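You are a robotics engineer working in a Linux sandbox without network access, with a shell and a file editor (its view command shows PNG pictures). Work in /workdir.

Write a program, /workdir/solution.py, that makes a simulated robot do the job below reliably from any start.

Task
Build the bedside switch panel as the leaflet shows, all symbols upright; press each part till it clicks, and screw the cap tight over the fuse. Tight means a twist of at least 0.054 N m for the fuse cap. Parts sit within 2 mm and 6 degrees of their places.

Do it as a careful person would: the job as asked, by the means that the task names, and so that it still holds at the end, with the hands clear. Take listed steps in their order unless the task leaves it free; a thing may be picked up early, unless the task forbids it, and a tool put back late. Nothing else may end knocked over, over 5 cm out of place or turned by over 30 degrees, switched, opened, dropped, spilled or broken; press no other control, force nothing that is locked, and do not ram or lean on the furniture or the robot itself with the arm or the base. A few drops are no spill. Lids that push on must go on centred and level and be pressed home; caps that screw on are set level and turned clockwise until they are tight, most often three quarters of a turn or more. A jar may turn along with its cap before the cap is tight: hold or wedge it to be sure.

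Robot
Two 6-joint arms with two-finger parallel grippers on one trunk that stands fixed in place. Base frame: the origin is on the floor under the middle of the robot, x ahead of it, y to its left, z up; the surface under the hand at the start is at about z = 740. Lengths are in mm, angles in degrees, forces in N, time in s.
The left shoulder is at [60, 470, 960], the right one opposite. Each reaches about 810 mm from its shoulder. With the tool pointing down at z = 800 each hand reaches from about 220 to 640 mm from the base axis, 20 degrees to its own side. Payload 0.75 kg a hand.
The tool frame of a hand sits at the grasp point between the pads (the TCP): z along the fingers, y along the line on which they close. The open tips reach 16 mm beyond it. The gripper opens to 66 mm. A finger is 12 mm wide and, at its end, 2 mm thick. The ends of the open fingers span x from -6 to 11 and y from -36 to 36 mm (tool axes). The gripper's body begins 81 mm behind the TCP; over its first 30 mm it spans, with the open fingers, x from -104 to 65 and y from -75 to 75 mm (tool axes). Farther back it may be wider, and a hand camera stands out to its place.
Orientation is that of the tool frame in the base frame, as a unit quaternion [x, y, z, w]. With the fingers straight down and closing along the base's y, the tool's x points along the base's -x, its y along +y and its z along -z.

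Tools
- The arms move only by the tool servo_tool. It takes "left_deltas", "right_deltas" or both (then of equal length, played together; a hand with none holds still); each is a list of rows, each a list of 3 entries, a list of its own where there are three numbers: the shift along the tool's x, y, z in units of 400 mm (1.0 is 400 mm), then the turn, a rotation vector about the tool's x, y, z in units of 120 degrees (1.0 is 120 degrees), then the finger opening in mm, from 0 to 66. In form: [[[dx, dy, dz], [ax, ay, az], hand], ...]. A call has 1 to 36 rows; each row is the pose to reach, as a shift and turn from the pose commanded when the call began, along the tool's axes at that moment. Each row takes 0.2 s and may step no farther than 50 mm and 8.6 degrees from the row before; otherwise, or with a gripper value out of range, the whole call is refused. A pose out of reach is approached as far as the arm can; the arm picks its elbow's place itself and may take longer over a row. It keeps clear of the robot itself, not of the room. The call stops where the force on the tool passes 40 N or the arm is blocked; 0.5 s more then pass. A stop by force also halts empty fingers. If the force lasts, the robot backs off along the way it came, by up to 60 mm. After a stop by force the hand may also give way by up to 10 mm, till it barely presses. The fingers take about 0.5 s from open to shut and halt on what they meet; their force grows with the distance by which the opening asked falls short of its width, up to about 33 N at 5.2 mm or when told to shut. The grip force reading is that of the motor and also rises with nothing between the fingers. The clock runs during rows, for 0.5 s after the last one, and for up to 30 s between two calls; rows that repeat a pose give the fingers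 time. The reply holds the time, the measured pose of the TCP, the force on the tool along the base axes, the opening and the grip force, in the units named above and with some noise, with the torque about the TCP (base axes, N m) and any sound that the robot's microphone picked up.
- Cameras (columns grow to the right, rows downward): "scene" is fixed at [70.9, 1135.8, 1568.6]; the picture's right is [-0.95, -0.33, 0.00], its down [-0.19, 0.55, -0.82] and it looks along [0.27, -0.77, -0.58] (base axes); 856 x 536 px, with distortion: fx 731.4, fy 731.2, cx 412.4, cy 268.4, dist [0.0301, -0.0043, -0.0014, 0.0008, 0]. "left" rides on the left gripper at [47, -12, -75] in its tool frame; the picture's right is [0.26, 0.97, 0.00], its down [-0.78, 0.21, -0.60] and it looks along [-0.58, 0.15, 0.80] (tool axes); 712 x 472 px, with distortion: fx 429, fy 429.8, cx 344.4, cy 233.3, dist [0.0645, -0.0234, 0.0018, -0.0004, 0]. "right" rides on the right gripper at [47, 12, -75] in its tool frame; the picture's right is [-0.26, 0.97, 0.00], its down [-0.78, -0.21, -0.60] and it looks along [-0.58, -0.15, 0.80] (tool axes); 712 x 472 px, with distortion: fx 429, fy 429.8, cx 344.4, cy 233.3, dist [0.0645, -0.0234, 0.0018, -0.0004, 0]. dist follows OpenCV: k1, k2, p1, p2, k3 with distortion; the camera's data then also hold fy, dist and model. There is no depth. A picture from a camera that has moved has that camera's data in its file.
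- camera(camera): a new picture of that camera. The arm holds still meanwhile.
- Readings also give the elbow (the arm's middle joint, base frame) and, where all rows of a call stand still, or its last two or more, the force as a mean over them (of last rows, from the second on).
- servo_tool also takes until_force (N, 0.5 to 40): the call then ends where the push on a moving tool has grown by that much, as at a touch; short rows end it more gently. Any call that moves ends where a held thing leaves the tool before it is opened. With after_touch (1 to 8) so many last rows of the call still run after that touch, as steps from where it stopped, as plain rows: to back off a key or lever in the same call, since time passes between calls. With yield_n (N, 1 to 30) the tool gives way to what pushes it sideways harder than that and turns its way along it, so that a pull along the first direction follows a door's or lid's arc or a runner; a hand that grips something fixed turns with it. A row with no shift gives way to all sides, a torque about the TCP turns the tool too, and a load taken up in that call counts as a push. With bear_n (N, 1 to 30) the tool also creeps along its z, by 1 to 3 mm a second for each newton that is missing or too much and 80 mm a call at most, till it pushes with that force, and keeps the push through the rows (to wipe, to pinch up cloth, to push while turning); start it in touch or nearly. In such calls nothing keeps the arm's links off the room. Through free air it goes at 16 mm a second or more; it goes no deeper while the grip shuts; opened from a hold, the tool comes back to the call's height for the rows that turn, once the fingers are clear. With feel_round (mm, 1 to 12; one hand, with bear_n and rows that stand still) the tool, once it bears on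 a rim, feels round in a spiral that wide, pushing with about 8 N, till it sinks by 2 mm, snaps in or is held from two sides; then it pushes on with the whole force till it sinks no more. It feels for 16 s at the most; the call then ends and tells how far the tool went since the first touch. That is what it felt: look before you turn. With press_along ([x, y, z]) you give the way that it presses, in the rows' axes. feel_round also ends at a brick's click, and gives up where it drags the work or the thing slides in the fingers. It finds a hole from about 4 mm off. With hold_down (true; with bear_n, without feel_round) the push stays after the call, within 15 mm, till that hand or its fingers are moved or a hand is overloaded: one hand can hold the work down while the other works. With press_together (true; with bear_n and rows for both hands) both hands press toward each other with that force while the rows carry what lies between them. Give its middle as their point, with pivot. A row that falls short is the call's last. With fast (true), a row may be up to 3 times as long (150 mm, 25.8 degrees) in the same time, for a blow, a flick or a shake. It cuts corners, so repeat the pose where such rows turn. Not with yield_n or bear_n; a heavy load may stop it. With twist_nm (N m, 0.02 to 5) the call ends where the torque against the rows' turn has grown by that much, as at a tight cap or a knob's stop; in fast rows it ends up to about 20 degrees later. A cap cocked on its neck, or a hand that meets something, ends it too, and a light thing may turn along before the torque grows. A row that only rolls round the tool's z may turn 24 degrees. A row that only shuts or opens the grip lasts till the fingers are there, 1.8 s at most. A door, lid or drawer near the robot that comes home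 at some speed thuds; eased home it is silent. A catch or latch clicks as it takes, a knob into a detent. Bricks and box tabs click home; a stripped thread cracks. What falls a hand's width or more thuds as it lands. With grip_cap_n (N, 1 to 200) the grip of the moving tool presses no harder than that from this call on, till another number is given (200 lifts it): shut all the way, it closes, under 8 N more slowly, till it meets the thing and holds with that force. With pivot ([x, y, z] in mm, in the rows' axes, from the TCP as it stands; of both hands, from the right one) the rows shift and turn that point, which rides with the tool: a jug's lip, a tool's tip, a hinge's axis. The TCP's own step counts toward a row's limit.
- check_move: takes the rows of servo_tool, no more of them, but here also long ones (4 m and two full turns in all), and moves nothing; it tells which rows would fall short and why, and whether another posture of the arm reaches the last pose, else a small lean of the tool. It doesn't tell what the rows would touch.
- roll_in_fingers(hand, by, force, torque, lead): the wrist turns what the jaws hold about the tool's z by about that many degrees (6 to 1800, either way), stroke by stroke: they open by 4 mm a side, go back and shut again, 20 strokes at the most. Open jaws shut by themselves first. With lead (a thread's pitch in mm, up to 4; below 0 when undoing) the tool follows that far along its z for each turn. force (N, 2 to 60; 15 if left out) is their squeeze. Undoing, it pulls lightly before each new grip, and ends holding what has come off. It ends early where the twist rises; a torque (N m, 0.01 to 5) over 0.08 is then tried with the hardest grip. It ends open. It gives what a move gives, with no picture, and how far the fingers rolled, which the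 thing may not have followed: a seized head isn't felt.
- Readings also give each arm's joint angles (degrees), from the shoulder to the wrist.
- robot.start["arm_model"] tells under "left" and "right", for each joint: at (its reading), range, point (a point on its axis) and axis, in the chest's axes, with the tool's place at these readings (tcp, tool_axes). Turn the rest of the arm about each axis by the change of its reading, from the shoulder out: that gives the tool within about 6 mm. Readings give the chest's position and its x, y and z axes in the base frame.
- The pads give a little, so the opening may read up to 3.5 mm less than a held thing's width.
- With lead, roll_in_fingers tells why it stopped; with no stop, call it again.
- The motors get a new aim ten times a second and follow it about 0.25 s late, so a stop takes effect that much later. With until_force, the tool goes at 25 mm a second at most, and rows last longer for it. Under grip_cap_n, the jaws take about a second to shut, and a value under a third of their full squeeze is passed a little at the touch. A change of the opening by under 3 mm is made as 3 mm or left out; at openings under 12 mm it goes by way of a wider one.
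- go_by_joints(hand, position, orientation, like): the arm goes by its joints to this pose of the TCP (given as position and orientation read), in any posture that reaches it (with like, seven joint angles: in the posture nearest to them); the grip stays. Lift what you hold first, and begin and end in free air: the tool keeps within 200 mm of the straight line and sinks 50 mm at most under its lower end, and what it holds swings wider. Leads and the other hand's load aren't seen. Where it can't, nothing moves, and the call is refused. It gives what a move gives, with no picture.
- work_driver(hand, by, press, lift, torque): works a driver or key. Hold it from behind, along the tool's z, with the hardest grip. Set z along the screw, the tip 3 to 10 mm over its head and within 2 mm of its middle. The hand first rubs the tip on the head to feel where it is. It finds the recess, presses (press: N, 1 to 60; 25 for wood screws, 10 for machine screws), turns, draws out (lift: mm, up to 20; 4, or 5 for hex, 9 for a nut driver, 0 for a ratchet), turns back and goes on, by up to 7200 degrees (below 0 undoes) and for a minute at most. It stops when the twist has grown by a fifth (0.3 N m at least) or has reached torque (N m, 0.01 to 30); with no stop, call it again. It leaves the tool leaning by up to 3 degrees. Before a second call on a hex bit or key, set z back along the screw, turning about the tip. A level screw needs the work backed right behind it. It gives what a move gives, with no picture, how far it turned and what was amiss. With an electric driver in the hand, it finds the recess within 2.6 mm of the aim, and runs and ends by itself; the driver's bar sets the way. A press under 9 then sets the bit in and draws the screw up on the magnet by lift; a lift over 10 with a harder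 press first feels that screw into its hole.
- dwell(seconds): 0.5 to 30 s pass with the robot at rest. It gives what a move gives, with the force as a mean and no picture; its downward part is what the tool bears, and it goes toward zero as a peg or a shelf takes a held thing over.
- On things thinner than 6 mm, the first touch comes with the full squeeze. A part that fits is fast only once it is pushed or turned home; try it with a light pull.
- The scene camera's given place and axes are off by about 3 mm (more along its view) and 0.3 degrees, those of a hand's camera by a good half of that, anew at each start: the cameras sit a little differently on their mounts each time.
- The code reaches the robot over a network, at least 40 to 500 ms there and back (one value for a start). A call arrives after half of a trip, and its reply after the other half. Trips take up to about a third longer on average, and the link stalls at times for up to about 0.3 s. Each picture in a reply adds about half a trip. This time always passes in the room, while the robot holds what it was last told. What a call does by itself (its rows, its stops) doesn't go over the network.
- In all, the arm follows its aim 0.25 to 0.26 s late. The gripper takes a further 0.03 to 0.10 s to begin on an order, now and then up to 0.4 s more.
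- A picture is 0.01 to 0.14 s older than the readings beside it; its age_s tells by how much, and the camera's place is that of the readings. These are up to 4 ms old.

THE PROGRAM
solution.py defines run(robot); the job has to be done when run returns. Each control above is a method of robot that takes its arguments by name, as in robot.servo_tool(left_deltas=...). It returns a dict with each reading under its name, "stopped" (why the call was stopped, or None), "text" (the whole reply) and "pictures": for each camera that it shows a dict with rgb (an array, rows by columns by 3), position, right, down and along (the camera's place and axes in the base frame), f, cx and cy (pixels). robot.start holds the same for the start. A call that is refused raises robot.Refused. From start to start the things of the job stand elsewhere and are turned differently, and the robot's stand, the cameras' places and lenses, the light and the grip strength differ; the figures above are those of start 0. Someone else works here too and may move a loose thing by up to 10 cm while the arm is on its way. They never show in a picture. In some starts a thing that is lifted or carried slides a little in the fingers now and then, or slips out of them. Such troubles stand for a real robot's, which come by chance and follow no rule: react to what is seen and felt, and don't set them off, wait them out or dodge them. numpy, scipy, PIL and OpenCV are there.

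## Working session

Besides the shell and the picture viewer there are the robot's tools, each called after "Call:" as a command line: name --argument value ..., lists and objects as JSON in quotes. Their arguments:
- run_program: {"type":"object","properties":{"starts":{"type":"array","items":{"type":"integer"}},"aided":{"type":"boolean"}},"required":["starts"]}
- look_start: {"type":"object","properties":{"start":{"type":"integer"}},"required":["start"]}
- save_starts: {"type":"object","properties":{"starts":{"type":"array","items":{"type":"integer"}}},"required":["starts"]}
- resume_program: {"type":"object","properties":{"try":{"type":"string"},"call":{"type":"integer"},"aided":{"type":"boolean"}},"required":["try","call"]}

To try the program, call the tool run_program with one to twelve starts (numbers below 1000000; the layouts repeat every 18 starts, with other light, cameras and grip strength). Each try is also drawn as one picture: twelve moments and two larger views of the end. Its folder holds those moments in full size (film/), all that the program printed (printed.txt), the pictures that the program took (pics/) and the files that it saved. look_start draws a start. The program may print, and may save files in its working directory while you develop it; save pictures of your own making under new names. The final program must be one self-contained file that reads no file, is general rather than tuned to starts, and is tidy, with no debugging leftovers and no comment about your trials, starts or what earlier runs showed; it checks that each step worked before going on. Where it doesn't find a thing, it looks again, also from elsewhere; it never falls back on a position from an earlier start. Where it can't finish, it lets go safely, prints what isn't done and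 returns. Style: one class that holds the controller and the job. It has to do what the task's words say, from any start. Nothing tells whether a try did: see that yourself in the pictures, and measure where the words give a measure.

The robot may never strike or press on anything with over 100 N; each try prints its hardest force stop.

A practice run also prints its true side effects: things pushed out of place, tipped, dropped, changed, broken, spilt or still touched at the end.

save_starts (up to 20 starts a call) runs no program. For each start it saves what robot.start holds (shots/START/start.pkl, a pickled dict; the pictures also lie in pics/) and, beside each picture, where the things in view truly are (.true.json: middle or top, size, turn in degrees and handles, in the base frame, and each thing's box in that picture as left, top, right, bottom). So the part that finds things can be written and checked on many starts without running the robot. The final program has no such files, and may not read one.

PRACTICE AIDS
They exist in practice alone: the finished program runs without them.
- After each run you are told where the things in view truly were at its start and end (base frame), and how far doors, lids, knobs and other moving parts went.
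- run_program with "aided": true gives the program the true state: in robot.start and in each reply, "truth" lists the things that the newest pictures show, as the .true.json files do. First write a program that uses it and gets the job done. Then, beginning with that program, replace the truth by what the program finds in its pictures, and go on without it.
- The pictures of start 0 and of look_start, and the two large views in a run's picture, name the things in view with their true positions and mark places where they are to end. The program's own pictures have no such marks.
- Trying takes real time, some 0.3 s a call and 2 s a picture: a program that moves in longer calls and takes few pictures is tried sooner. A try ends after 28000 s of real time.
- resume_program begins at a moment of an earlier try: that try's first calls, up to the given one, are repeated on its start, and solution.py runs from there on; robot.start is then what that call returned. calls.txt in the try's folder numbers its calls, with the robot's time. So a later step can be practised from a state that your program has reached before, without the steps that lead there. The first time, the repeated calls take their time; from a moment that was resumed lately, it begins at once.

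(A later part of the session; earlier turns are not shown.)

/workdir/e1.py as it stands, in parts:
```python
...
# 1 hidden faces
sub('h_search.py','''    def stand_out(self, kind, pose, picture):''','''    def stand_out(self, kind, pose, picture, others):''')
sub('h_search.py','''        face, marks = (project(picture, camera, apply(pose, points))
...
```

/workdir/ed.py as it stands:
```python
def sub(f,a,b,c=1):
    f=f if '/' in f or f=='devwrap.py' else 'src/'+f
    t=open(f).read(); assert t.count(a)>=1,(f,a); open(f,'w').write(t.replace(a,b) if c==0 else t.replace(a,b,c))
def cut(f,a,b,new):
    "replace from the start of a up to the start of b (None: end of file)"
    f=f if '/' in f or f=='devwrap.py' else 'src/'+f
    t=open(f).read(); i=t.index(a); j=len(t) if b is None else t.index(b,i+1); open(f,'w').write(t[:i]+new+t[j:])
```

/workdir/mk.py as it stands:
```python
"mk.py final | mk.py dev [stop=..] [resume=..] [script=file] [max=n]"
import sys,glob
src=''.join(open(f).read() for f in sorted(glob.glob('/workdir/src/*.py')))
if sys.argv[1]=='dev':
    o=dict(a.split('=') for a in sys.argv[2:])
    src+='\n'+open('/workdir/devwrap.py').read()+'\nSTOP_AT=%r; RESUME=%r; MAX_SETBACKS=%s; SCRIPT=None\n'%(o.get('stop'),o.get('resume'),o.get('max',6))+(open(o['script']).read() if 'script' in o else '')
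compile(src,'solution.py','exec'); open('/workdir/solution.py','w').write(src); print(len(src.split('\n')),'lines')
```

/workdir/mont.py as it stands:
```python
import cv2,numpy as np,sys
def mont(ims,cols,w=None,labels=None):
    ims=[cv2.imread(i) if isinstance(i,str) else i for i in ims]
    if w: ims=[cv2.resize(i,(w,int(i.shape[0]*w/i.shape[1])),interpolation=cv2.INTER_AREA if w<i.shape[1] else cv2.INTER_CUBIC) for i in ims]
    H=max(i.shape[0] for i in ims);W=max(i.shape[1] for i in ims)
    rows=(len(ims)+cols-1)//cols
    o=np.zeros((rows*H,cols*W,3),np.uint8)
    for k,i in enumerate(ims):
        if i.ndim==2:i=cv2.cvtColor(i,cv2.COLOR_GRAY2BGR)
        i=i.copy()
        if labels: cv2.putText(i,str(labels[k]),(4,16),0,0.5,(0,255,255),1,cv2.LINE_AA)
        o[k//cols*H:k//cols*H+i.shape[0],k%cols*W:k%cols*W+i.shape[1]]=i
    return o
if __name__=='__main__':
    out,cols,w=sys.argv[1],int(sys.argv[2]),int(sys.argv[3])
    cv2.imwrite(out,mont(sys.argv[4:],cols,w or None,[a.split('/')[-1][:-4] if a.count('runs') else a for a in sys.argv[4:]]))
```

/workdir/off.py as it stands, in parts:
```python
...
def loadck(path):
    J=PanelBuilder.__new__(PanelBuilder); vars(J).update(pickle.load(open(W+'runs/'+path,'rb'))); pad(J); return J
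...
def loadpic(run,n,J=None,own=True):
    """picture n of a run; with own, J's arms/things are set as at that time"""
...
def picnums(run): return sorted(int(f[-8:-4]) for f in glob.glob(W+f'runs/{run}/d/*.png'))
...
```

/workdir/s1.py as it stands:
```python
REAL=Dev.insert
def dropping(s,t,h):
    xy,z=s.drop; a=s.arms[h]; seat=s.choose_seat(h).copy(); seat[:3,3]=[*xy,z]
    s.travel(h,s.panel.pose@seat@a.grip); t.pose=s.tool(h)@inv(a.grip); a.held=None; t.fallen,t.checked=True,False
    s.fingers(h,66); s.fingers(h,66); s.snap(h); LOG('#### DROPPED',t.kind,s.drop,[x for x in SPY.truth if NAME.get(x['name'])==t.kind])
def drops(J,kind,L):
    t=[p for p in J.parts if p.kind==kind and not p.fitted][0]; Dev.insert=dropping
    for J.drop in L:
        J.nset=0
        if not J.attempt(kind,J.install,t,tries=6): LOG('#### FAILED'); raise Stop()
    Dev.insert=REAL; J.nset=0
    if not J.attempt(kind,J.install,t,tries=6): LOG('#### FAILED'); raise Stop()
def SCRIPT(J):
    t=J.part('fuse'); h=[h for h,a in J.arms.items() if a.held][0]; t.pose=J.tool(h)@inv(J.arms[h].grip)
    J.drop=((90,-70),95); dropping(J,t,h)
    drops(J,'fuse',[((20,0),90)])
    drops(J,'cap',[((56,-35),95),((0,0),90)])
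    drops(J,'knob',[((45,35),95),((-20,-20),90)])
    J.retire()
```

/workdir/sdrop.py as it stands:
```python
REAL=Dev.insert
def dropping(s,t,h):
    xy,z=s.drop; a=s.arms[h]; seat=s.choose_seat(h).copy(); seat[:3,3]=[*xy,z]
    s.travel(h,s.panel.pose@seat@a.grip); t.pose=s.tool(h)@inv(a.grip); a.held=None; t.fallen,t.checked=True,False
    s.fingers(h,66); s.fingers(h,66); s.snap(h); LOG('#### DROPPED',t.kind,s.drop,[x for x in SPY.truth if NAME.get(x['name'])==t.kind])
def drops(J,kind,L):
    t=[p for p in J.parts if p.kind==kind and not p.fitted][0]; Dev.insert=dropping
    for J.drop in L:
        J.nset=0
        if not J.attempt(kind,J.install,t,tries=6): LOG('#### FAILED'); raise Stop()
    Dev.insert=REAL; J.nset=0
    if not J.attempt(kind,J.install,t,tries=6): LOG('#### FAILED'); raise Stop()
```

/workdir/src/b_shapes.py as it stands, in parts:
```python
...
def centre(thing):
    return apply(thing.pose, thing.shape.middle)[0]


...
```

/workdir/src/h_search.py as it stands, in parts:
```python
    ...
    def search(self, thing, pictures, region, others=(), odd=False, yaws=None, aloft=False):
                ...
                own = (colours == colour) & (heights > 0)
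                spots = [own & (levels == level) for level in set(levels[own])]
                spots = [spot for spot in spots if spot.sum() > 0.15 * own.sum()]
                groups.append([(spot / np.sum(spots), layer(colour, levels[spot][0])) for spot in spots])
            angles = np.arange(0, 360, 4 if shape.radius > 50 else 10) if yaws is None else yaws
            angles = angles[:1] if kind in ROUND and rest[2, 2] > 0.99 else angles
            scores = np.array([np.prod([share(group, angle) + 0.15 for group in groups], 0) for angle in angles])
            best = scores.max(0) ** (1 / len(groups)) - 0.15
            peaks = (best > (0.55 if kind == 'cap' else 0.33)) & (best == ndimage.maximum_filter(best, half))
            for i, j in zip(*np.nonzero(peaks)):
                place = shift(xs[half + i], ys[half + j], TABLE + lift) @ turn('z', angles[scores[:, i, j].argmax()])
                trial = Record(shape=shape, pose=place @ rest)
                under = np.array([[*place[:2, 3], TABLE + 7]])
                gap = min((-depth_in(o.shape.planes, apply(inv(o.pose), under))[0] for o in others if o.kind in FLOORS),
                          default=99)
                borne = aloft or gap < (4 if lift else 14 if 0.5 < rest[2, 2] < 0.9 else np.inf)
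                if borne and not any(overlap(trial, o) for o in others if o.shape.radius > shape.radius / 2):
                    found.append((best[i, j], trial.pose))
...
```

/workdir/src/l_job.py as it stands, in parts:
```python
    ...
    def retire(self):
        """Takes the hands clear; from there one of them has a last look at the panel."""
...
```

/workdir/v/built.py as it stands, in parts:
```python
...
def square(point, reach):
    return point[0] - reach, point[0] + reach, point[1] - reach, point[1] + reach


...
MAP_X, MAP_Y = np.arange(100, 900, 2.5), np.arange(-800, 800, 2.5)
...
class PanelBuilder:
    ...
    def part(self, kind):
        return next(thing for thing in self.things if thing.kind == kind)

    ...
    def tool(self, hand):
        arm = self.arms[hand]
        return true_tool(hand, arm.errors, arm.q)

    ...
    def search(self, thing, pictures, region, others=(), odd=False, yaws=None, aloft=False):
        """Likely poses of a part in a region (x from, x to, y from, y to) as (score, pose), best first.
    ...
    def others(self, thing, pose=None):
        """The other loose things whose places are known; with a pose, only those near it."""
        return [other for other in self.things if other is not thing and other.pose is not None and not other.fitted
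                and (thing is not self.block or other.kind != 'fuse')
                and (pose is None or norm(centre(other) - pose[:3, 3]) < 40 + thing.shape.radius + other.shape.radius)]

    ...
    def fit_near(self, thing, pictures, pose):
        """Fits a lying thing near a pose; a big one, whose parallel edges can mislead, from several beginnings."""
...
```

Call:
resume_program --try "078_start53" --call 679 --aided true

```text
start 53: the program ran to its end; ended at 1329 s after 103 calls; force stops 0; side effects: sp link on the floor; picture: runs/081_start53/film.png
truly, at the start (base frame, mm): switch panel base middle [519.0, 149.0, 766.0], turned -95.0 degrees; fuse middle [380.0, -177.0, 756.0], turned -99.0 degrees; grid frame middle [601.0, 420.0, 745.0], turned -98.0 degrees; light switch middle [284.0, 357.0, 751.0], turned -59.0 degrees; light switch middle [371.0, 127.0, 751.0], turned -2.0 degrees; lamp switch middle [337.0, 192.0, 751.0], turned 163.0 degrees; cooling switch middle [295.0, 107.0, 751.0], turned -9.0 degrees; fan regulator middle [343.0, 24.0, 761.0], turned -126.0 degrees; socket module middle [437.0, 311.0, 755.0], turned 94.0 degrees; charger module middle [314.0, -271.0, 751.0], turned 119.0 degrees; privacy switch middle [331.0, 268.0, 751.0], turned 177.0 degrees; housekeeping switch middle [459.0, 443.0, 751.0], turned 56.0 degrees; fuse holder middle [367.0, 369.0, 751.0], turned 18.0 degrees; fuse cap middle [454.0, -125.0, 749.0], turned -177.0 degrees; cover plate middle [579.0, -92.0, 745.0], turned -95.0 degrees; regulator knob middle [334.0, -155.0, 757.0], turned 106.0 degrees
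truly, at the end (base frame, mm): switch panel base middle [343.0, 78.0, 766.0], turned -95.0 degrees; light switch middle [381.0, 108.0, 795.0], turned -95.0 degrees; light switch middle [383.0, 131.0, 795.0], turned -96.0 degrees; lamp switch middle [378.0, 86.0, 795.0], turned -96.0 degrees; cooling switch middle [376.0, 64.0, 795.0], turned -95.0 degrees; fan regulator middle [373.0, 30.0, 798.0], turned -96.0 degrees; socket module middle [312.0, 126.0, 793.0], turned -95.0 degrees; charger module middle [309.0, 93.0, 793.0], turned -95.0 degrees; privacy switch middle [307.0, 70.0, 795.0], turned -95.0 degrees; housekeeping switch middle [304.0, 48.0, 795.0], turned -95.0 degrees; fuse holder middle [302.0, 26.0, 795.0], turned -95.0 degrees; fuse cap middle [454.0, -125.0, 749.0], turned -177.0 degrees; cover plate middle [343.0, 78.0, 799.0], turned -95.0 degrees; regulator knob middle [330.0, -150.0, 757.0], turned 110.0 degrees; fuse block middle [333.0, -165.0, 745.0], turned -95.0 degrees; pickle pot middle [374.0, 617.0, 759.0], turned -90.0 degrees
fuse there is no way to take it
fuse there is no way to get at it
fuse there is no way to take it
fuse there is no way to get at it
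fuse there is no way to take it
fuse there is no way to take it
stopped
```

```bash
cd /workdir; grep -v "slide\|aim\|====\|wiggle\|regrip" runs/081*/log.txt | cut -c1-170 | head -90
```

```text
#681     heard: thud, thud, thud, thud
#683 #### DROPPED fuse ((90, -70), 95) []
#695   aloft fuse False 0.79/89 off  
#705   find fuse False [334.5 -133.3 10.0] y10.5 t0.0
#705   observe fuse False 0.57/146 [334.5 -133.3 10.0] y10.5 t0.0  moved 0.0 0.0 | true knob d=[4.5 16.7 5.5] y110 t0 z750.0
#709   find fuse False [237.7 -142.9 -0.0] y1.8 t0.0
#709   observe fuse False 0.33/152 [237.7 -142.9 -0.0] y1.8 t0.0  moved 0.0 0.0 | true knob d=[-92.3 7.1 -4.5] y110 t0 z750.0
#714   find fuse False [238.2 16.8 -0.0] y-33.1 t0.0
#714   observe fuse False 0.41/152 [238.2 16.8 -0.0] y-33.1 t0.0  moved 0.0 0.0 | true holder d=[-63.8 -9.2 -42.5] y-95 t0 z777.0
#718   find fuse True [236.8 90.6 2.6] y90.5 t90.0
#718   observe fuse True 0.47/150 [236.8 90.6 2.6] y90.5 t90.0  moved 6.2 113.1 | true privacy d=[-70.1 8.1 -52.4] y-95 t0 z777.0
#718 !! SETBACK <run_path>.Setback: there is no way to take it
#724   find fuse True [236.1 69.9 2.6] y90.5 t90.0
#724   observe fuse True 0.48/224 [236.1 69.9 2.6] y90.5 t90.0  moved 20.7 0.0 | true housekeeping d=[-67.8 9.4 -52.4] y-95 t0 z777.0
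#724   hindrance of fuse None
#724 !! SETBACK <run_path>.Setback: there is no way to get at it
#724 !! SETBACK <run_path>.Setback: there is no way to take it
#730   find fuse True [236.3 46.4 2.6] y90.2 t90.0
#730   observe fuse True 0.49/226 [236.3 46.4 2.6] y90.2 t90.0  moved 23.6 0.2 | true holder d=[-65.6 7.9 -52.4] y-95 t0 z777.0
#730   hindrance of fuse None
#730 !! SETBACK <run_path>.Setback: there is no way to get at it
#730 !! SETBACK <run_path>.Setback: there is no way to take it
#736   find fuse False [236.3 46.4 2.6] y90.2 t90.0
#736   observe fuse False 0.36/229 [236.3 46.4 2.6] y90.2 t90.0  moved 0.0 0.0 | true holder d=[-65.6 7.9 -52.4] y-95 t0 z777.0
#747   find fuse False [237.1 -85.8 2.6] y90.4 t90.0
#747   observe fuse False 0.40/152 [237.1 -85.8 2.6] y90.4 t90.0  moved 0.0 0.0 | true knob d=[-92.8 51.7 -14.4] y110 t0 z750.0
#751   find fuse True [229.1 -66.1 -0.0] y-12.9 t0.0
#751   observe fuse True 0.77/139 [229.1 -66.1 -0.0] y-12.9 t0.0  moved 22.3 11.8 | true holder d=[-72.9 -92.1 -42.5] y-95 t0 z777.0
#751   hindrance of fuse None
#751   nudge fuse right [237.6 -55.6 31.9] y-30.0 t150.0 [250.5 -103.9 31.9] y-30.0 t150.0
#768   find fuse False [323.7 -145.4 10.0] y0.6 t0.0
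#768   observe fuse False 0.40/145 [323.7 -145.4 10.0] y0.6 t0.0  moved 0.0 0.0 | true knob d=[-6.3 4.6 5.5] y110 t0 z750.0
#772   find fuse False [232.7 -189.6 2.6] y90.8 t90.0
#772   observe fuse False 0.36/152 [232.7 -189.6 2.6] y90.8 t90.0  moved 0.0 0.0 | true block d=[-100.1 -37.1 -2.4] y-95 t0 z740.0
#777   find fuse False [237.4 18.7 -0.0] y-22.3 t0.0
#777   observe fuse False 0.39/148 [237.4 18.7 -0.0] y-22.3 t0.0  moved 0.0 0.0 | true holder d=[-64.6 -7.3 -42.5] y-95 t0 z777.0
#782   find fuse True [254.2 -15.6 -0.0] y5.8 t0.0
#782   observe fuse True 0.47/54 [254.2 -15.6 -0.0] y5.8 t0.0  moved 21.3 11.4 | true holder d=[-47.8 -41.6 -42.5] y-95 t0 z777.0
#782 !! SETBACK <run_path>.Setback: there is no way to take it
#782 #### FAILED
#782 cpu 63 rss 251
```

```bash
cd /workdir && cat > an51.py <<'E'
from off import *
K=loadck('078_start53/ck_679.pkl'); print('edge',MAP_X[(K.mat.mean(1)>0.3).argmax()])
for run,ns in (('080_start53',[713]),('080_start53',[774]),('081_start53',[697,699,701]),('081_start53',[716,718]),('081_start53',[749,751]),('081_start53',[780,782])):
    ns=[n for n in ns if n in picnums(run)]
    J,p=loadpic(run,ns[0]); ps=[p]+[loadpic(run,n,J,False)[1] for n in ns[1:]]; J.brim=K.brim; J.panel.shape=K.panel.shape
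    t=J.part('fuse'); c=centre(t) if t.pose is not None else np.array([300,0,0])
    print(run,ns,[(round(float(s),2),q[:3,3].round().tolist(),'%.2f'%J.fit_near(t,ps,q).share) for s,q in J.search(t,ps,square(c,60 if t.pose is not None else 150),J.others(t),True)[:4]])
E
python3 an51.py
```

```text
edge 237.5
080_start53 [713] [(0.84, [408.0, 224.0, 743.0], '0.68'), (0.81, [416.0, 289.0, 740.0], '0.22'), (0.57, [437.0, 213.0, 740.0], '0.29'), (0.57, [437.0, 199.0, 740.0], '0.33')]
080_start53 [774] [(0.9, [364.0, 258.0, 743.0], '0.67'), (0.87, [400.0, 294.0, 740.0], '0.22'), (0.57, [334.0, 217.0, 740.0], '0.19'), (0.57, [307.0, 310.0, 740.0], '0.03')]
081_start53 [697, 699, 701] [(0.62, [338.0, -136.0, 750.0], '0.59'), (0.57, [450.0, -145.0, 740.0], '0.07'), (0.56, [439.0, -120.0, 740.0], '0.28'), (0.54, [305.0, -136.0, 750.0], '0.21')]
081_start53 [716, 718] [(0.64, [241.0, 47.0, 740.0], '0.30'), (0.54, [255.0, 144.0, 740.0], '0.08'), (0.52, [237.0, 58.0, 743.0], '0.42'), (0.52, [237.0, 92.0, 743.0], '0.48')]
081_start53 [749, 751] [(0.58, [235.0, -87.0, 743.0], '0.71'), (0.57, [234.0, -99.0, 740.0], '0.50'), (0.56, [235.0, 7.0, 740.0], '0.56'), (0.55, [267.0, -87.0, 740.0], '0.12')]
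081_start53 [780, 782] [(0.56, [273.0, -47.0, 740.0], '0.08'), (0.5, [251.0, -16.0, 740.0], '0.43'), (0.49, [235.0, -63.0, 743.0], '0.40'), (0.49, [233.0, -75.0, 740.0], '0.19')]
```

```bash
cd /workdir && python3 - <<'E'
from ed import *
sub('h_search.py','''            peaks = (best > (0.55 if kind == 'cap' else 0.33)) & (best == ndimage.maximum_filter(best, half))
''','''            least = 0.55 if kind == 'cap' else 0.65 if kind == 'fuse' and not aloft else 0.33
            peaks = (best > least) & (best == ndimage.maximum_filter(best, half))
''')
E
cp sdrop.py s1.py; cat >> s1.py <<'E'
def SCRIPT(J):
    t=J.part('fuse'); h=[h for h,a in J.arms.items() if a.held][0]; t.pose=J.tool(h)@inv(J.arms[h].grip)
    J.drop=((150,0),40); dropping(J,t,h)
    drops(J,'fuse',[((20,0),90)])
    drops(J,'cap',[((56,-35),90),((0,0),85)])
    drops(J,'knob',[((45,35),90),((-20,-20),85)])
    J.retire()
E
python3 mk.py dev resume=078_start53/ck_679.pkl script=s1.py max=14
```

```text
2311 lines
```

Call:
resume_program --try "078_start53" --call 679 --aided true

```text
start 53: the program ran to its end; ended at 1361 s after 156 calls; force stops 0; side effects: none; picture: runs/082_start53/film.png
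truly, at the start (base frame, mm): switch panel base middle [519.0, 149.0, 766.0], turned -95.0 degrees; fuse middle [380.0, -177.0, 756.0], turned -99.0 degrees; grid frame middle [601.0, 420.0, 745.0], turned -98.0 degrees; light switch middle [284.0, 357.0, 751.0], turned -59.0 degrees; light switch middle [371.0, 127.0, 751.0], turned -2.0 degrees; lamp switch middle [337.0, 192.0, 751.0], turned 163.0 degrees; cooling switch middle [295.0, 107.0, 751.0], turned -9.0 degrees; fan regulator middle [343.0, 24.0, 761.0], turned -126.0 degrees; socket module middle [437.0, 311.0, 755.0], turned 94.0 degrees; charger module middle [314.0, -271.0, 751.0], turned 119.0 degrees; privacy switch middle [331.0, 268.0, 751.0], turned 177.0 degrees; housekeeping switch middle [459.0, 443.0, 751.0], turned 56.0 degrees; fuse holder middle [367.0, 369.0, 751.0], turned 18.0 degrees; fuse cap middle [454.0, -125.0, 749.0], turned -177.0 degrees; cover plate middle [579.0, -92.0, 745.0], turned -95.0 degrees; regulator knob middle [334.0, -155.0, 757.0], turned 106.0 degrees
truly, at the end (base frame, mm): switch panel base middle [343.0, 78.0, 766.0], turned -95.0 degrees; fuse middle [339.0, 60.0, 817.0], turned -122.0 degrees; light switch middle [381.0, 108.0, 795.0], turned -95.0 degrees; light switch middle [383.0, 131.0, 795.0], turned -96.0 degrees; lamp switch middle [378.0, 86.0, 795.0], turned -96.0 degrees; cooling switch middle [376.0, 64.0, 795.0], turned -95.0 degrees; fan regulator middle [373.0, 30.0, 798.0], turned -96.0 degrees; socket module middle [312.0, 126.0, 793.0], turned -95.0 degrees; charger module middle [309.0, 93.0, 793.0], turned -95.0 degrees; privacy switch middle [307.0, 70.0, 795.0], turned -95.0 degrees; housekeeping switch middle [304.0,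 48.0, 795.0], turned -95.0 degrees; fuse holder middle [302.0, 26.0, 795.0], turned -95.0 degrees; fuse cap middle [454.0, -125.0, 749.0], turned -177.0 degrees; cover plate middle [343.0, 78.0, 799.0], turned -95.0 degrees; regulator knob middle [335.0, -155.0, 757.0], turned 106.0 degrees; vane middle [487.0, -432.0, 778.0], turned -90.0 degrees
fuse there is no way to take it
fuse there is no way to get at it
fuse there is no way to take it
fuse there is no way to get at it
fuse there is no way to take it
fuse there is no way to get at it
stopped
```

```bash
cd /workdir; grep -v "slide\|aim\|====\|wiggle\|regrip" runs/082*/log.txt | cut -c1-170 | head -90
```

```text
#683 #### DROPPED fuse ((150, 0), 40) [{'name': 'fuse', 'centre': [328.0, -69.0, 753.0], 'size': [5.0, 5.0, 25.0], 'yaw': -121.0, 'tilt': 0, 'foot_top_z': [740.0, 765.0]}
#693   find fuse True [333.5 -66.1 -0.0] y1.1 t0.0
#693   observe fuse True 0.72/143 [333.5 -66.1 -0.0] y1.1 t0.0  moved 0.1 34.9 | true fuse d=[5.5 2.9 -0.5] y-121 t0 z740.0
#693   plan fuse right lean 25 q [47.0 36.0 100.0 36.0 37.0 -89.0] -> None 0.1s
#695   observe fuse True 0.69/75 [333.1 -65.9 -0.0] y-17.9 t0.0  moved 0.4 3.3 | true fuse d=[5.1 3.1 -0.5] y-121 t0 z740.0
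#703 #### DROPPED fuse ((20, 0), 90) [{'name': 'fuse', 'centre': [339.0, 60.0, 817.0], 'size': [5.0, 5.0, 25.0], 'yaw': -122.0, 'tilt': 0, 'foot_top_z': [804.0, 829.0]}]
#716   aloft fuse False 0.56/70 off  
#727   find fuse False [238.6 -71.6 2.6] y90.0 t90.0
#727   observe fuse False 0.35/154 [238.6 -71.6 2.6] y90.0 t90.0  moved 0.0 0.0 | true knob d=[-96.4 70.9 -14.4] y106 t0 z750.0
#740   aloft fuse False 0.66/90 off  
#789   find fuse False [400.5 -497.7 -0.0] y-1.3 t0.0
#789   observe fuse False 0.37/144 [400.5 -497.7 -0.0] y-1.3 t0.0  moved 0.0 0.0 | true knob d=[65.5 -342.7 -4.5] y106 t0 z750.0
#793   find fuse True [394.5 -496.5 0.0] y2.2 t0.0
#793   observe fuse True 0.40/143 [394.5 -496.5 0.0] y2.2 t0.0  moved 24.1 1.6 | true knob d=[59.5 -341.5 -4.5] y106 t0 z750.0
#793   plan fuse right lean 0 q [-5.0 20.0 125.0 -1.0 36.0 85.0] -> None 4.3s
#795   find fuse True [417.3 -511.5 -0.0] y-1.7 t0.0
#795   observe fuse True 0.37/74 [417.3 -511.5 -0.0] y-1.7 t0.0  moved 27.3 29.7 | true knob d=[82.3 -356.5 -4.5] y106 t0 z750.0
#795 !! SETBACK <run_path>.Setback: there is no way to take it
#801   find fuse False [417.3 -511.5 -0.0] y18.7 t0.0
#801   observe fuse False 0.33/218 [417.3 -511.5 -0.0] y18.7 t0.0  moved 0.0 0.0 | true knob d=[82.3 -356.5 -4.5] y106 t0 z750.0
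#811   find fuse True [496.9 -494.0 2.6] y1.2 t90.0
#811   observe fuse True 0.51/152 [496.9 -494.0 2.6] y1.2 t90.0  moved 22.9 88.9 | true knob d=[149.4 -339.2 -14.4] y106 t0 z750.0
#815   hindrance of fuse None
#815 !! SETBACK <run_path>.Setback: there is no way to get at it
#815 !! SETBACK <run_path>.Setback: there is no way to take it
#821   observe fuse True 0.53/226 [496.6 -492.9 2.6] y4.2 t90.0  moved 1.1 3.0 | true knob d=[149.1 -338.8 -14.4] y106 t0 z750.0
#825   hindrance of fuse None
#825 !! SETBACK <run_path>.Setback: there is no way to get at it
#825 !! SETBACK <run_path>.Setback: there is no way to take it
#831   observe fuse True 0.52/226 [496.8 -492.8 2.6] y4.3 t90.0  moved 0.3 0.2 | true knob d=[149.4 -338.7 -14.4] y106 t0 z750.0
#835   hindrance of fuse None
#835 !! SETBACK <run_path>.Setback: there is no way to get at it
#835 #### FAILED
#835 cpu 59 rss 459
```

```bash
cd /workdir && ls && wc -l src/*.py && cat mk.py
```

```text
C004.pkl
C005.pkl
__pycache__
aimv.py
an1.py
an10.py
an11.py
an12.py
an13.py
an14.py
an15.py
an16.py
an17.py
an18.py
an19.py
an2.py
an20.py
an21.py
an22.py
an23.py
an24.py
an25.py
an26.py
an27.py
an28.py
an29.py
an3.py
an30.py
an31.py
an32.py
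an33.py
an34.py
an35.py
an36.py
an37.py
an38.py
an39.py
an3b.py
an4.py
an40.py
an41.py
an42.py
an43.py
an44.py
an45.py
an46.py
an47.py
an48.py
an49.py
an5.py
an50.py
an51.py
an6.py
an7.py
an8.py
an9.py
cal10.pkl
cov.py
crop.py
dev.py
devwrap.py
e1.py
e2.py
e3.py
e4.py
e5.py
e6.py
e7.py
e8.py
ed.py
exp.py
exp2.py
fit0.py
kin.py
lg.sh
log.txt
mk.py
mont.py
mount.pkl
off.py
p1.py
pics
q.pkl
runs
s1.py
sdrop.py
shots
show.py
sm.py
snd.py
solution.py
src
src_bak_040
src_bak_045
src_bak_055
src_bak_063
src_bak_068
src_bak_070
src_bak_073
src_bak_076
start0
t.py
tr.py
truth.py
v
vis0.py
   190 src/a_geometry.py
   282 src/b_shapes.py
   128 src/c_optics.py
    30 src/d_0init.py
   148 src/d_motion.py
    59 src/e_look.py
    62 src/f_fit.py
    59 src/g_calibrate.py
   211 src/h_search.py
    67 src/i_map.py
   144 src/j_plan.py
   393 src/k_handle.py
   378 src/l_job.py
  2151 total
"mk.py final | mk.py dev [stop=..] [resume=..] [script=file] [max=n]"
import sys,glob
src=''.join(open(f).read() for f in sorted(glob.glob('/workdir/src/*.py')))
if sys.argv[1]=='dev':
    o=dict(a.split('=') for a in sys.argv[2:])
    src+='\n'+open('/workdir/devwrap.py').read()+'\nSTOP_AT=%r; RESUME=%r; MAX_SETBACKS=%s; SCRIPT=None\n'%(o.get('stop'),o.get('resume'),o.get('max',6))+(open(o['script']).read() if 'script' in o else '')
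compile(src,'solution.py','exec'); open('/workdir/solution.py','w').write(src); print(len(src.split('\n')),'lines')
```

```bash
cd /workdir && cat src/k_handle.py
```

```text
    # ------------------------------------------------------------ handling

    def observe(self, thing, pictures):
        """Updates a thing's pose from pictures taken near it. False if it isn't there."""
        if thing.kind == 'fuse' and not thing.fallen:
            return self.observe(self.block, pictures) and self.find_fuse(pictures)
        fit = self.fit_near(thing, pictures, thing.pose)
        enough = 0.68 if thing.shape.radius > 50 else 1 if not thing.checked else 0.52 if thing.kind in ROUND else 0.6
        share = fit.share * (fit.count > 20)
        if share > enough:
            thing.pose = fit.pose
        elif thing.shape.radius > 50 and len(pictures) < 2:  # too little of it shows to tell where it has gone
            return False
        else:
            found = self.find(thing, pictures, square(centre(thing), 20 + thing.shape.radius / 5), thing.fallen)
            rival = self.fit_near(thing, pictures, thing.pose).share + 0.15 if found else 0
            if thing.kind in MODULES and share > max(0.62, rival):
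                thing.pose = fit.pose  # a module all right, but of another colour or in a glare
            elif not found:
                return False
        self.clutter[spread(stamp([thing]), 12) > 0] = 0
        thing.checked = True
        for picture in reversed(pictures):
            if thing.kind not in MARKS or self.read_face(thing, picture):
                break
        return True

    def nearer_hand(self, point):
        return min(SIDE, key=lambda hand: norm(point - shoulder(hand)) + 300 * bool(self.arms[hand].held))

    def inspect(self, thing, hand=None, turns=((-35, -10), (35, -20))):
        """Looks at a thing from near by."""
        pictures = self.views(hand or self.nearer_hand(centre(thing)), centre(thing), 150 + thing.shape.radius, turns)
        return bool(pictures) and self.observe(thing, pictures)

    def track_down(self, thing, pictures, region):
        """Looks from near by at the places that pictures suggest for a thing. False if it is at none of them."""
        if thing.kind == 'fuse' and not thing.fallen:
            return self.find(thing, pictures, region) and self.inspect(thing)
        tried = []
        for _, pose in self.trials(thing, pictures, region, thing.fallen, 0.5):
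            if len(tried) < 4 and all(apart(pose, other)[0] > 25 for other in tried):
                tried.append(pose)
                thing.pose, thing.known, thing.checked = pose, False, False
                if self.inspect(thing) and thing.pose is not None:
                    return True
        thing.pose = None
        return False

    def find_aloft(self, thing, hand, guess):
        """Looks for a part that lies loose on the panel, first at a guessed pose; a module may stick there, raised
        and cocked. Gives pictures that show it."""
        turns, middle = ((-60, 20), (60, 20), (0, -10)), centre(self.panel) + 25 * Z
        near = thing.kind not in PLATES and inside(guess[:3, 3], self.panel, 0)
        pictures = self.views(hand, *((apply(guess, thing.shape.middle)[0], 200) if near else (middle, 260)), turns)
        for stage in ('guess', 'search') if pictures else ():
            poses = [guess]
            if stage == 'search':
                pictures += self.views(hand, middle, 300, turns) if near else []
                region = square(middle, 100 + thing.shape.radius / 2)
                poses = [pose for _, pose in self.search(thing, pictures, region, odd=True, aloft=True)[:12]]
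            elif thing.kind in MODULES:
                poses += [guess @ shift(z=z) @ turn(axis, tilt) for z, axis, tilt in product((8, 16), 'xy', (-12, 12))]
            fits = [self.fit(thing, pictures, FREE, pose, [self.panel], reach=10) for pose in poses]
            fits = [self.fit(thing, pictures, FREE, fit.pose, [self.panel]) for fit in fits]
            for fit in sorted(fits, key=lambda fit: -fit.share):
                twin = thing.kind not in PLATES and overlap(Record(shape=thing.shape, pose=fit.pose), self.panel)
                if fit.count > 60 and fit.share > 0.6 and not twin:
                    thing.pose, thing.checked, thing.known = fit.pose, True, False
                    return pictures
        return []

    def relocate(self, thing):
        """Looks for a thing round where it last was, on the panel if it has fallen, then all over the table."""
        last, thing.pose, thing.checked = thing.pose, None, False
        over = last is not None and thing.fallen and inside(last[:3, 3], self.panel, 0)
        if over and self.find_aloft(thing, self.nearer_hand(last[:3, 3]), self.panel.pose @ thing.seat):
            return
        if last is not None:
            point = np.r_[last[:2, 3], TABLE + 15]
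            pictures = self.views(self.nearer_hand(point), point, 300, ((-45, -15), (0, -25), (45, -15)))
            if self.track_down(thing, pictures, square(point, 150)):
                return
        if thing.fallen and self.find_aloft(thing, self.nearer_hand(centre(self.panel)), self.panel.pose @ thing.seat):
            return
        for skew in (25, -25):
            pictures = self.survey('left', skew) + self.survey('right', skew)
            if thing.kind in MODULES:
                self.share_out(pictures)
            if thing.pose is not None and self.inspect(thing) and thing.pose is not None \
                    or self.track_down(thing, pictures, AREA):
                return
        thing.pose = None
        raise Setback('it is nowhere to be seen')

    def take_stock(self, pictures):
        """Finds all the things anew in pictures of the whole table."""
        for thing in self.things:
            if thing.kind in SMALL:
                thing.pose, thing.known, thing.checked = None, False, False
        for thing in (self.panel, self.part('frame'), self.part('cover')):
            if not self.observe(thing, pictures):
                self.relocate(thing)
        self.find(self.part('fuse'), pictures, AREA)
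        self.share_out(pictures)
        for kind in ('knob', 'cap'):
            self.find(self.part(kind), pictures, AREA)
        self.carve(pictures)

    def peer(self, thing, hand, tool):
        """Takes the hand to where it sees what it is about to grip."""
        target = tool[:3, 3] + 12 * tool[:3, 2]
        poses = np.array([shift(*target) @ shift(*-tool[:3, 3]) @ tool @ shift(x=back, z=-away)
                          for away in (72, 90, 110, 135) for back in (12, -5)])
        fine = np.isfinite(self.effort(hand, poses, 66, self.terrain(), 8))
        self.travel(hand, poses[fine.argmax()] if fine.any() else shift(z=55) @ tool, 66)
        return self.snap(hand)

    def take(self, thing, choose):
        """Grips a thing as a plan has it, after a last look. Gives the plan."""
        plan, confirmed = choose(), False
        for _ in range(6):
            hand, tool, last = plan.hand, thing.pose @ plan.grip, centre(thing)
            if not self.observe(thing, [self.peer(thing, hand, tool)]) and not confirmed:
                self.relocate(thing)
                plan, confirmed = choose(), norm(centre(thing) - last) < 6
                continue
            if thing.pose is None:
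                self.relocate(thing)
            if any(np.greater(apart(tool, thing.pose @ plan.grip), (5, 4))):
                plan = choose()
            if thing.kind in MARKS and not thing.known and (plan.spot is None or thing.kind in ROUND):
                self.inspect(thing, hand, [(angle + self.random.uniform(-15, 15), 15) for angle in (-60, 0, 60)])
                if thing.pose is None:
                    self.relocate(thing)
                plan = choose()
                continue
            distance, angle = apart(tool, thing.pose @ plan.grip)
            if plan.hand == hand and distance < 25 and angle < 32:
                break
        else:
            raise Setback('it could not be made out')
        arm, landed = self.arms[hand], True
        deeper = 1.8 * (thing.kind == 'fuse' and thing.fallen)  # the fingers have to touch the table
        for aside in (0, -3, 3)[:3 if thing.kind in PLATES else 1]:  # a finger may land on a thin bar
            tool = shift(z=-deeper) @ thing.pose @ plan.grip @ shift(x=aside)
            if landed:
                self.settle(hand, shift(z=14) @ tool @ shift(z=-14), 1.2, 3, opening=min(plan.width + 15, 66))
                landed = not self.settle(hand, tool, 1.0, 3, step=6)
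        if not landed and abs(self.fingers(hand, 0) - plan.width + 1) < 3.5:
            arm.held, arm.hold, arm.grip = thing, arm.width, inv(thing.pose) @ self.tool(hand)
            arm.grip = arm.grip @ shift(y=(inv(arm.grip) @ plan.grip)[1, 3])
            return plan
        self.release(hand, plan.width + 15)
        arm.missed.append(tool)
        thing.checked = False
        raise Setback('the fingers missed it')

    def release(self, hand, opening=None, lift=45):
        """Opens the fingers and lifts the hand."""
        arm = self.arms[hand]
        arm.held = None
        self.fingers(hand, min(66, arm.width + 12 if opening is None else opening))
        self.slide(hand, shift(z=lift) @ self.tool(hand), step=15)

    def bands(self, pose, picture):
        """From 0 to 2: how well the fuse's look speaks for a pose. Its body and its top are lighter than its caps."""
        camera = self.camera(picture)
        side = 2.5 * unit((inv(pose) @ camera)[:3, 3] * [1, 1, 0])
        points = np.array([side + 3.5 * Z, side + 6.5 * Z, side + 23 * Z, 25 * Z])
        pixels = project(picture, camera, apply(pose, points))
        foot, body, head, end = np.log(sample(blur(picture.rgb[..., 2], 1.5), pixels[None])[0] + 6)
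        return np.clip((body - foot) / 0.3, 0, 1) + np.clip((end - head) / 0.6, 0, 1)

    def check_hold(self, hand, taken=None):
        """Looks how the held part sits in the fingers. Gives the picture. Edges seen at a grazing angle can feign
        a tilt, so with the grip given as it was taken, a small part counts as tilted only if that is plain to see."""
        arm, picture = self.arms[hand], self.snap(hand)
        thing, pads = arm.held, arm.grip @ shift(z=12)

        def slipped(freedom, reach, *slips):
            poses = [thing.pose @ pads @ shift(x, 0, z) @ turn('y', tilt) @ inv(pads) for x, z, tilt in product(*slips)]
            return [self.fit(thing, [picture], freedom, pose, reach=reach, joint=pads) for pose in poses]

        def merit(fit):
            distance, angle = apart(fit.pose @ pads, thing.pose @ pads)
            return fit.share + 0.3 * self.bands(fit.pose, picture) - distance ** 2 / 200 - angle / 500

        if thing.kind == 'fuse':
            end = project(picture, self.camera(picture), apply(thing.pose, 25 * Z))[0]
            cv2.circle(picture.mask, tuple(np.int32(end)), 22, 1, -1)  # it shows between the fingers
            tilts = [0] if taken is arm.grip and taken[2, 0] > 0.3 else range(-24, 25, 6)  # end on, little shows
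            fit = max(slipped(PINCHED, 3.5, np.arange(-3, 4, 1.5), [0], tilts), key=merit)
        else:
            fits = slipped(HELD, 7, [0], [0], [0])
            if fits[0].share < 0.6:
                fits += slipped(HELD, 5, (-4, 0, 4), (0, 4), range(-24, 25, 12))
            fit = max(fits, key=lambda fit: fit.share)
            if taken is not None and thing.kind in SMALL:
                snug = self.fit(thing, [picture], SNUG, self.tool(hand) @ inv(taken), reach=7, joint=pads)
                fit = snug if snug.share > max(0.45, fit.share - 0.25) else fit
        if fit.share > 0.45 and fit.count > 20:
            thing.pose, arm.grip = fit.pose, inv(fit.pose) @ self.tool(hand)
        return picture

    def put(self, hand, pose):
        """Sets the held part down at a pose on the table."""
        arm = self.arms[hand]
        thing = arm.held
        self.travel(hand, shift(z=22) @ pose @ arm.grip)
        self.check_hold(hand)
        tool = pose @ arm.grip
        tool[2, 3] += max(0, 0.5 - lowest(tool, finger_points(arm.width), stamp([])))
        self.settle(hand, shift(z=6) @ tool, 1.5, 2, step=10)
        self.slide(hand, tool, step=3)
        thing.pose = shift(*(self.tool(hand) - tool)[:2, 3]) @ pose
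        thing.fallen |= thing.kind == 'fuse'  # it is out of its block
        self.release(hand)

    def put_away(self, hand):
        """Sets the held part down wherever that can be done with the grip that it has."""
        arm = self.arms[hand]
        terrain = self.terrain(arm.held)
        poses, drawback = self.places(arm.held, terrain)
        ways = Record(poses=arm.grip[None], widths=np.array([arm.width]))
        cost = self.grip_efforts(arm.held, ways, poses, terrain)[list(SIDE).index(hand), :, 0] + drawback
        below = shift(z=-lowest(arm.held.pose, foot_points(arm.held.shape), terrain.heights)) @ arm.held.pose
        self.put(hand, poses[cost.argmin()] if np.isfinite(cost).any() else below)

    def set_aside(self, thing, spared):
        """Puts a part elsewhere on the table, away from where a thing is and the panel is to be."""
        room = [Record(shape=HALO, pose=shift(*centre(spared)[:2], TABLE)), Record(shape=BULK, pose=self.site())]
        self.unload(thing)
        plan = self.take(thing, lambda: self.plan(thing, room))
        self.put(plan.hand, plan.spot)

    def unload(self, thing):
        """Sets aside what lies on a plate or in its windows."""
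        for other in self.others(thing) if thing.kind in PLATES else []:
            if other.kind in SMALL + ROUND and inside(centre(other), thing, 5) and self.accessible(other):
                self.set_aside(other, thing)

    def plan_nudge(self, thing):
        """A hand, and the ends of a stroke with which its shut fingers push a part out into the open."""
        terrain, corners = self.terrain(thing), apply(thing.pose, thing.shape.corners)
        foot, height = corners[:, 2].min(), np.ptp(corners[:, 2])
        blocked = (terrain.heights > foot - TABLE + 3) | ~self.mat
        gaps = 2.5 * (ndimage.distance_transform_edt(~blocked) - ndimage.distance_transform_edt(blocked))
        angles, offsets, levels, bearings, leans = (grid.ravel() for grid in np.meshgrid(
            np.arange(0, 360, 15), (0, -0.4, 0.4), (0.3, 0.6), np.arange(0, 360, 30), (0, -15, 15, -30, 30, -45, 45)))
        ways, sides = np.moveaxis(turn('z', angles)[:, :3, :2], -1, 0)
        middle = np.r_[centre(thing)[:2], foot]
        tips = middle + ways * (((corners - middle) @ ways.T).min(0) - 11)[:, None]
        tips += np.outer(levels * height + 6 * np.sin(np.radians(abs(leans))), Z) \
            + thing.shape.radius * offsets[:, None] * sides
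        strokes = np.array([shift(*(tips + way * ways).T) @ tool_at(0 * Z, bearings, leans) for way in (0, 25, 50)])
        near, far = (gaps[cells(corners + way * ways[:, None])].min(1) for way in (20, 42))
        cost = abs(offsets) + levels - near.clip(max=0) / 2 - far.clip(max=40) / 6 + np.where(far > -2, 0, np.inf)
        cost += np.min([norm(middle + 42 * ways - shoulder(hand), axis=1) for hand in SIDE], 0) / 25
        cost = cost + [self.effort(hand, strokes, 0, terrain).max(0) + self.effort(hand, strokes[0], 0, self.terrain())
                       for hand in SIDE] + self.random.uniform(0, 0.5, (2, len(cost)))
        if not np.isfinite(cost.min()):
            raise Setback('there is no way to get at it')
        side, index = np.unravel_index(cost.argmin(), cost.shape)
        return list(SIDE)[side], strokes[0, index], strokes[-1, index]

    def nudge(self, thing):
        """Pushes a part that no grip reaches out into the open, and looks where it has gone."""
        hand, start, end = self.plan_nudge(thing)
        self.travel(hand, shift(z=45) @ start, 0)
        self.settle(hand, shift(z=14) @ start, 1.2, 3, step=10)
        if self.settle(hand, start, 1.0, 2, step=5):
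            self.slide(hand, end, step=4, until_force=15)
            thing.pose, thing.fallen = shift(*0.8 * (self.tool(hand) - start)[:2, 3]) @ thing.pose, True
        self.slide(hand, shift(z=50) @ self.tool(hand), step=15)
        self.relocate(thing)

    def make_room(self, thing):
        """Looks more closely at and round a part for which no grip is free; if need be, sets a neighbour aside or
        pushes the part itself."""
        hand = self.nearer_hand(centre(thing))
        pictures = self.views(hand, centre(thing), 220, ((-60, -10), (0, 10), (60, -10)))
        if not pictures or not self.observe(thing, pictures):
            self.relocate(thing)
        self.carve(pictures, [thing])
        for _ in range(2):
            unknown = np.argwhere((self.clutter > 8) & (spread(stamp([thing]), 90) > 0))
            for i, j in self.random.permutation(unknown)[:1]:
                self.carve(self.views(hand, np.array([MAP_X[i], MAP_Y[j], TABLE]), 260, ((0, -10),)), [thing])
        neighbour = self.hindrance(thing)
        if neighbour:
            self.set_aside(neighbour, thing)
        elif (thing.kind in SMALL or thing.kind == 'fuse' and thing.fallen) \
                and (self.setbacks > 3 or not self.accessible(thing)):
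            self.nudge(thing)

    def plan_drag(self):
        """The grip on a wall of the base from which a straight pull, which lets it swing, ends nearest to its berth.
        If a plate is in the way, the pull only brings it out toward the robot."""
        ways, terrain = grips('base'), self.terrain(self.panel)
        holds, partial = np.tile(ways.poses, (2, 1, 1)), np.repeat([False, True], len(ways.poses))
        points = holds[:, :3, 3] * [1, 1, 0]
        way = [np.tile(self.panel.pose, (len(points), 1, 1))]
        pull = (apply(self.berth, points) - apply(self.panel.pose, points)) / 24
        pull[partial, 1] = 0
        for _ in range(24):
            lever = np.einsum('nij,nj->ni', way[-1][:, :3, :3], points)
            swing = np.degrees(np.cross(lever, pull)[:, 2] / (BASE_SWING ** 2 + norm(lever, axis=1) ** 2))
            way.append(shift(*pull.T) @ way[-1] @ shift(*points.T) @ turn('z', swing) @ shift(*-points.T))
        way = np.array(way)
        tools = way @ holds
        cost = apart(way[-1], self.berth)[1] / 5 + partial * np.where(24 * pull[:, 0] < -60, 12, 999)
        cost += 0.1 * self.crossings(way[::4], terrain.heights > 0).sum(0)
        cost += 0.3 * (self.crossings(way[2::2], self.floors()) - 3).clip(0).sum(0)
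        cost = cost + [self.effort(hand, tools[::12], 19, terrain).sum(0) for hand in SIDE] - self.poised(tools[0])
        side, index = np.unravel_index(cost.argmin(), cost.shape)
        if not np.isfinite(cost.min()):
            raise Setback('no hand reaches the base')
        return Record(hand=list(SIDE)[side], grip=holds[index], width=4, spot=way[1:, index])

    def hemmed_in(self):
        """The small parts that the panel, built up at its berth, would put out of reach."""
        bulk = [Record(shape=BULK, pose=self.berth)]
        return [thing for thing in self.others(None) if thing.kind in SMALL and inside(centre(thing), bulk[0], 130)
                and not self.accessible(thing, bulk)]

    def in_lane(self, plan):
        """Marks the lane of a pull and gives the small parts that the base would run into or hem in."""
        poses = *plan.spot[::2], *line(plan.spot[-1], self.berth, 15, 5)
        lane = spread(stamp([Record(shape=self.panel.shape, pose=pose) for pose in poses]), 12) > 0
        self.lane |= lane
        return [thing for thing in self.others(None) if thing.kind in SMALL and lane[stamp([thing]) > 0].any()] \
            + self.hemmed_in()

    def clear_lane(self):
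        """Sets aside the small parts that are in the way of the base."""
        doubts = 2
        for _ in 2 * self.parts:
            plan = self.plan_drag()
            due = sorted(self.in_lane(plan), key=lambda thing: -abs(centre(thing)[1]))
            moves = [(thing, self.panel) for thing in due if self.accessible(thing)] \
                or [(other, thing) for thing in due if self.setbacks < 6 and (other := self.hindrance(thing))]
            if moves:
                self.set_aside(*moves[0])
            elif doubts and self.strays(plan.hand):
                doubts -= 1
                self.take_stock(self.survey(plan.hand) + self.survey(self.other(plan.hand)))
            else:
                break

    def plan_free_drag(self):
        """A pull with nothing in its lane; only in the end one that nudges a part which cannot be taken."""
        plan = self.plan_drag()
        for thing in self.in_lane(plan):
            self.blocked = None if self.accessible(thing) else thing
            if self.setbacks < 4 or not self.blocked:
                raise Setback(f'the {thing.kind} lies in its way')
        self.blocked = None
        return plan

    def bring_base(self):
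        """Pulls the base to where both hands can work on it."""
        for thing in (self.panel, *self.parts):
            if thing.pose is None:
                self.relocate(thing)
        hand = 'right'
        for _ in range(7):
            self.berth, self.lane[:] = self.choose_berth(), False
            if np.subtract(*self.berth_efforts(np.array([self.panel.pose, self.berth]))) < 1.5:
                break
            self.clear_lane()
            plan = self.take(self.panel, self.plan_free_drag)
            hand, grip = plan.hand, self.arms[plan.hand].grip
            self.follow(hand, self.angles(hand, plan.spot @ grip))
            self.settle(hand, plan.spot[-1] @ grip, 3, 2)
            self.panel.pose, self.panel.checked = plan.spot[-1], False
            self.release(hand)
            if not self.inspect(self.panel, hand):
                self.relocate(self.panel)
        else:
            raise Setback('it does not come to its place')
        pictures = [picture for hand in (hand, self.other(hand)) for distance, angle, lean in PANEL_VIEWS
                    for picture in self.views(hand, centre(self.panel), distance, [(angle, lean)])]
        good, share = self.calibrate_by(pictures, [self.panel])
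        if share < 0.6:
            raise Setback('the pictures of it do not agree')
        self.keep(good)
        self.berth, self.lane[:] = self.panel.pose, False
        for thing in self.hemmed_in():
            if self.setbacks < 8 and self.accessible(thing):
                self.set_aside(thing, self.panel)
        self.berth, self.moored = None, True
```

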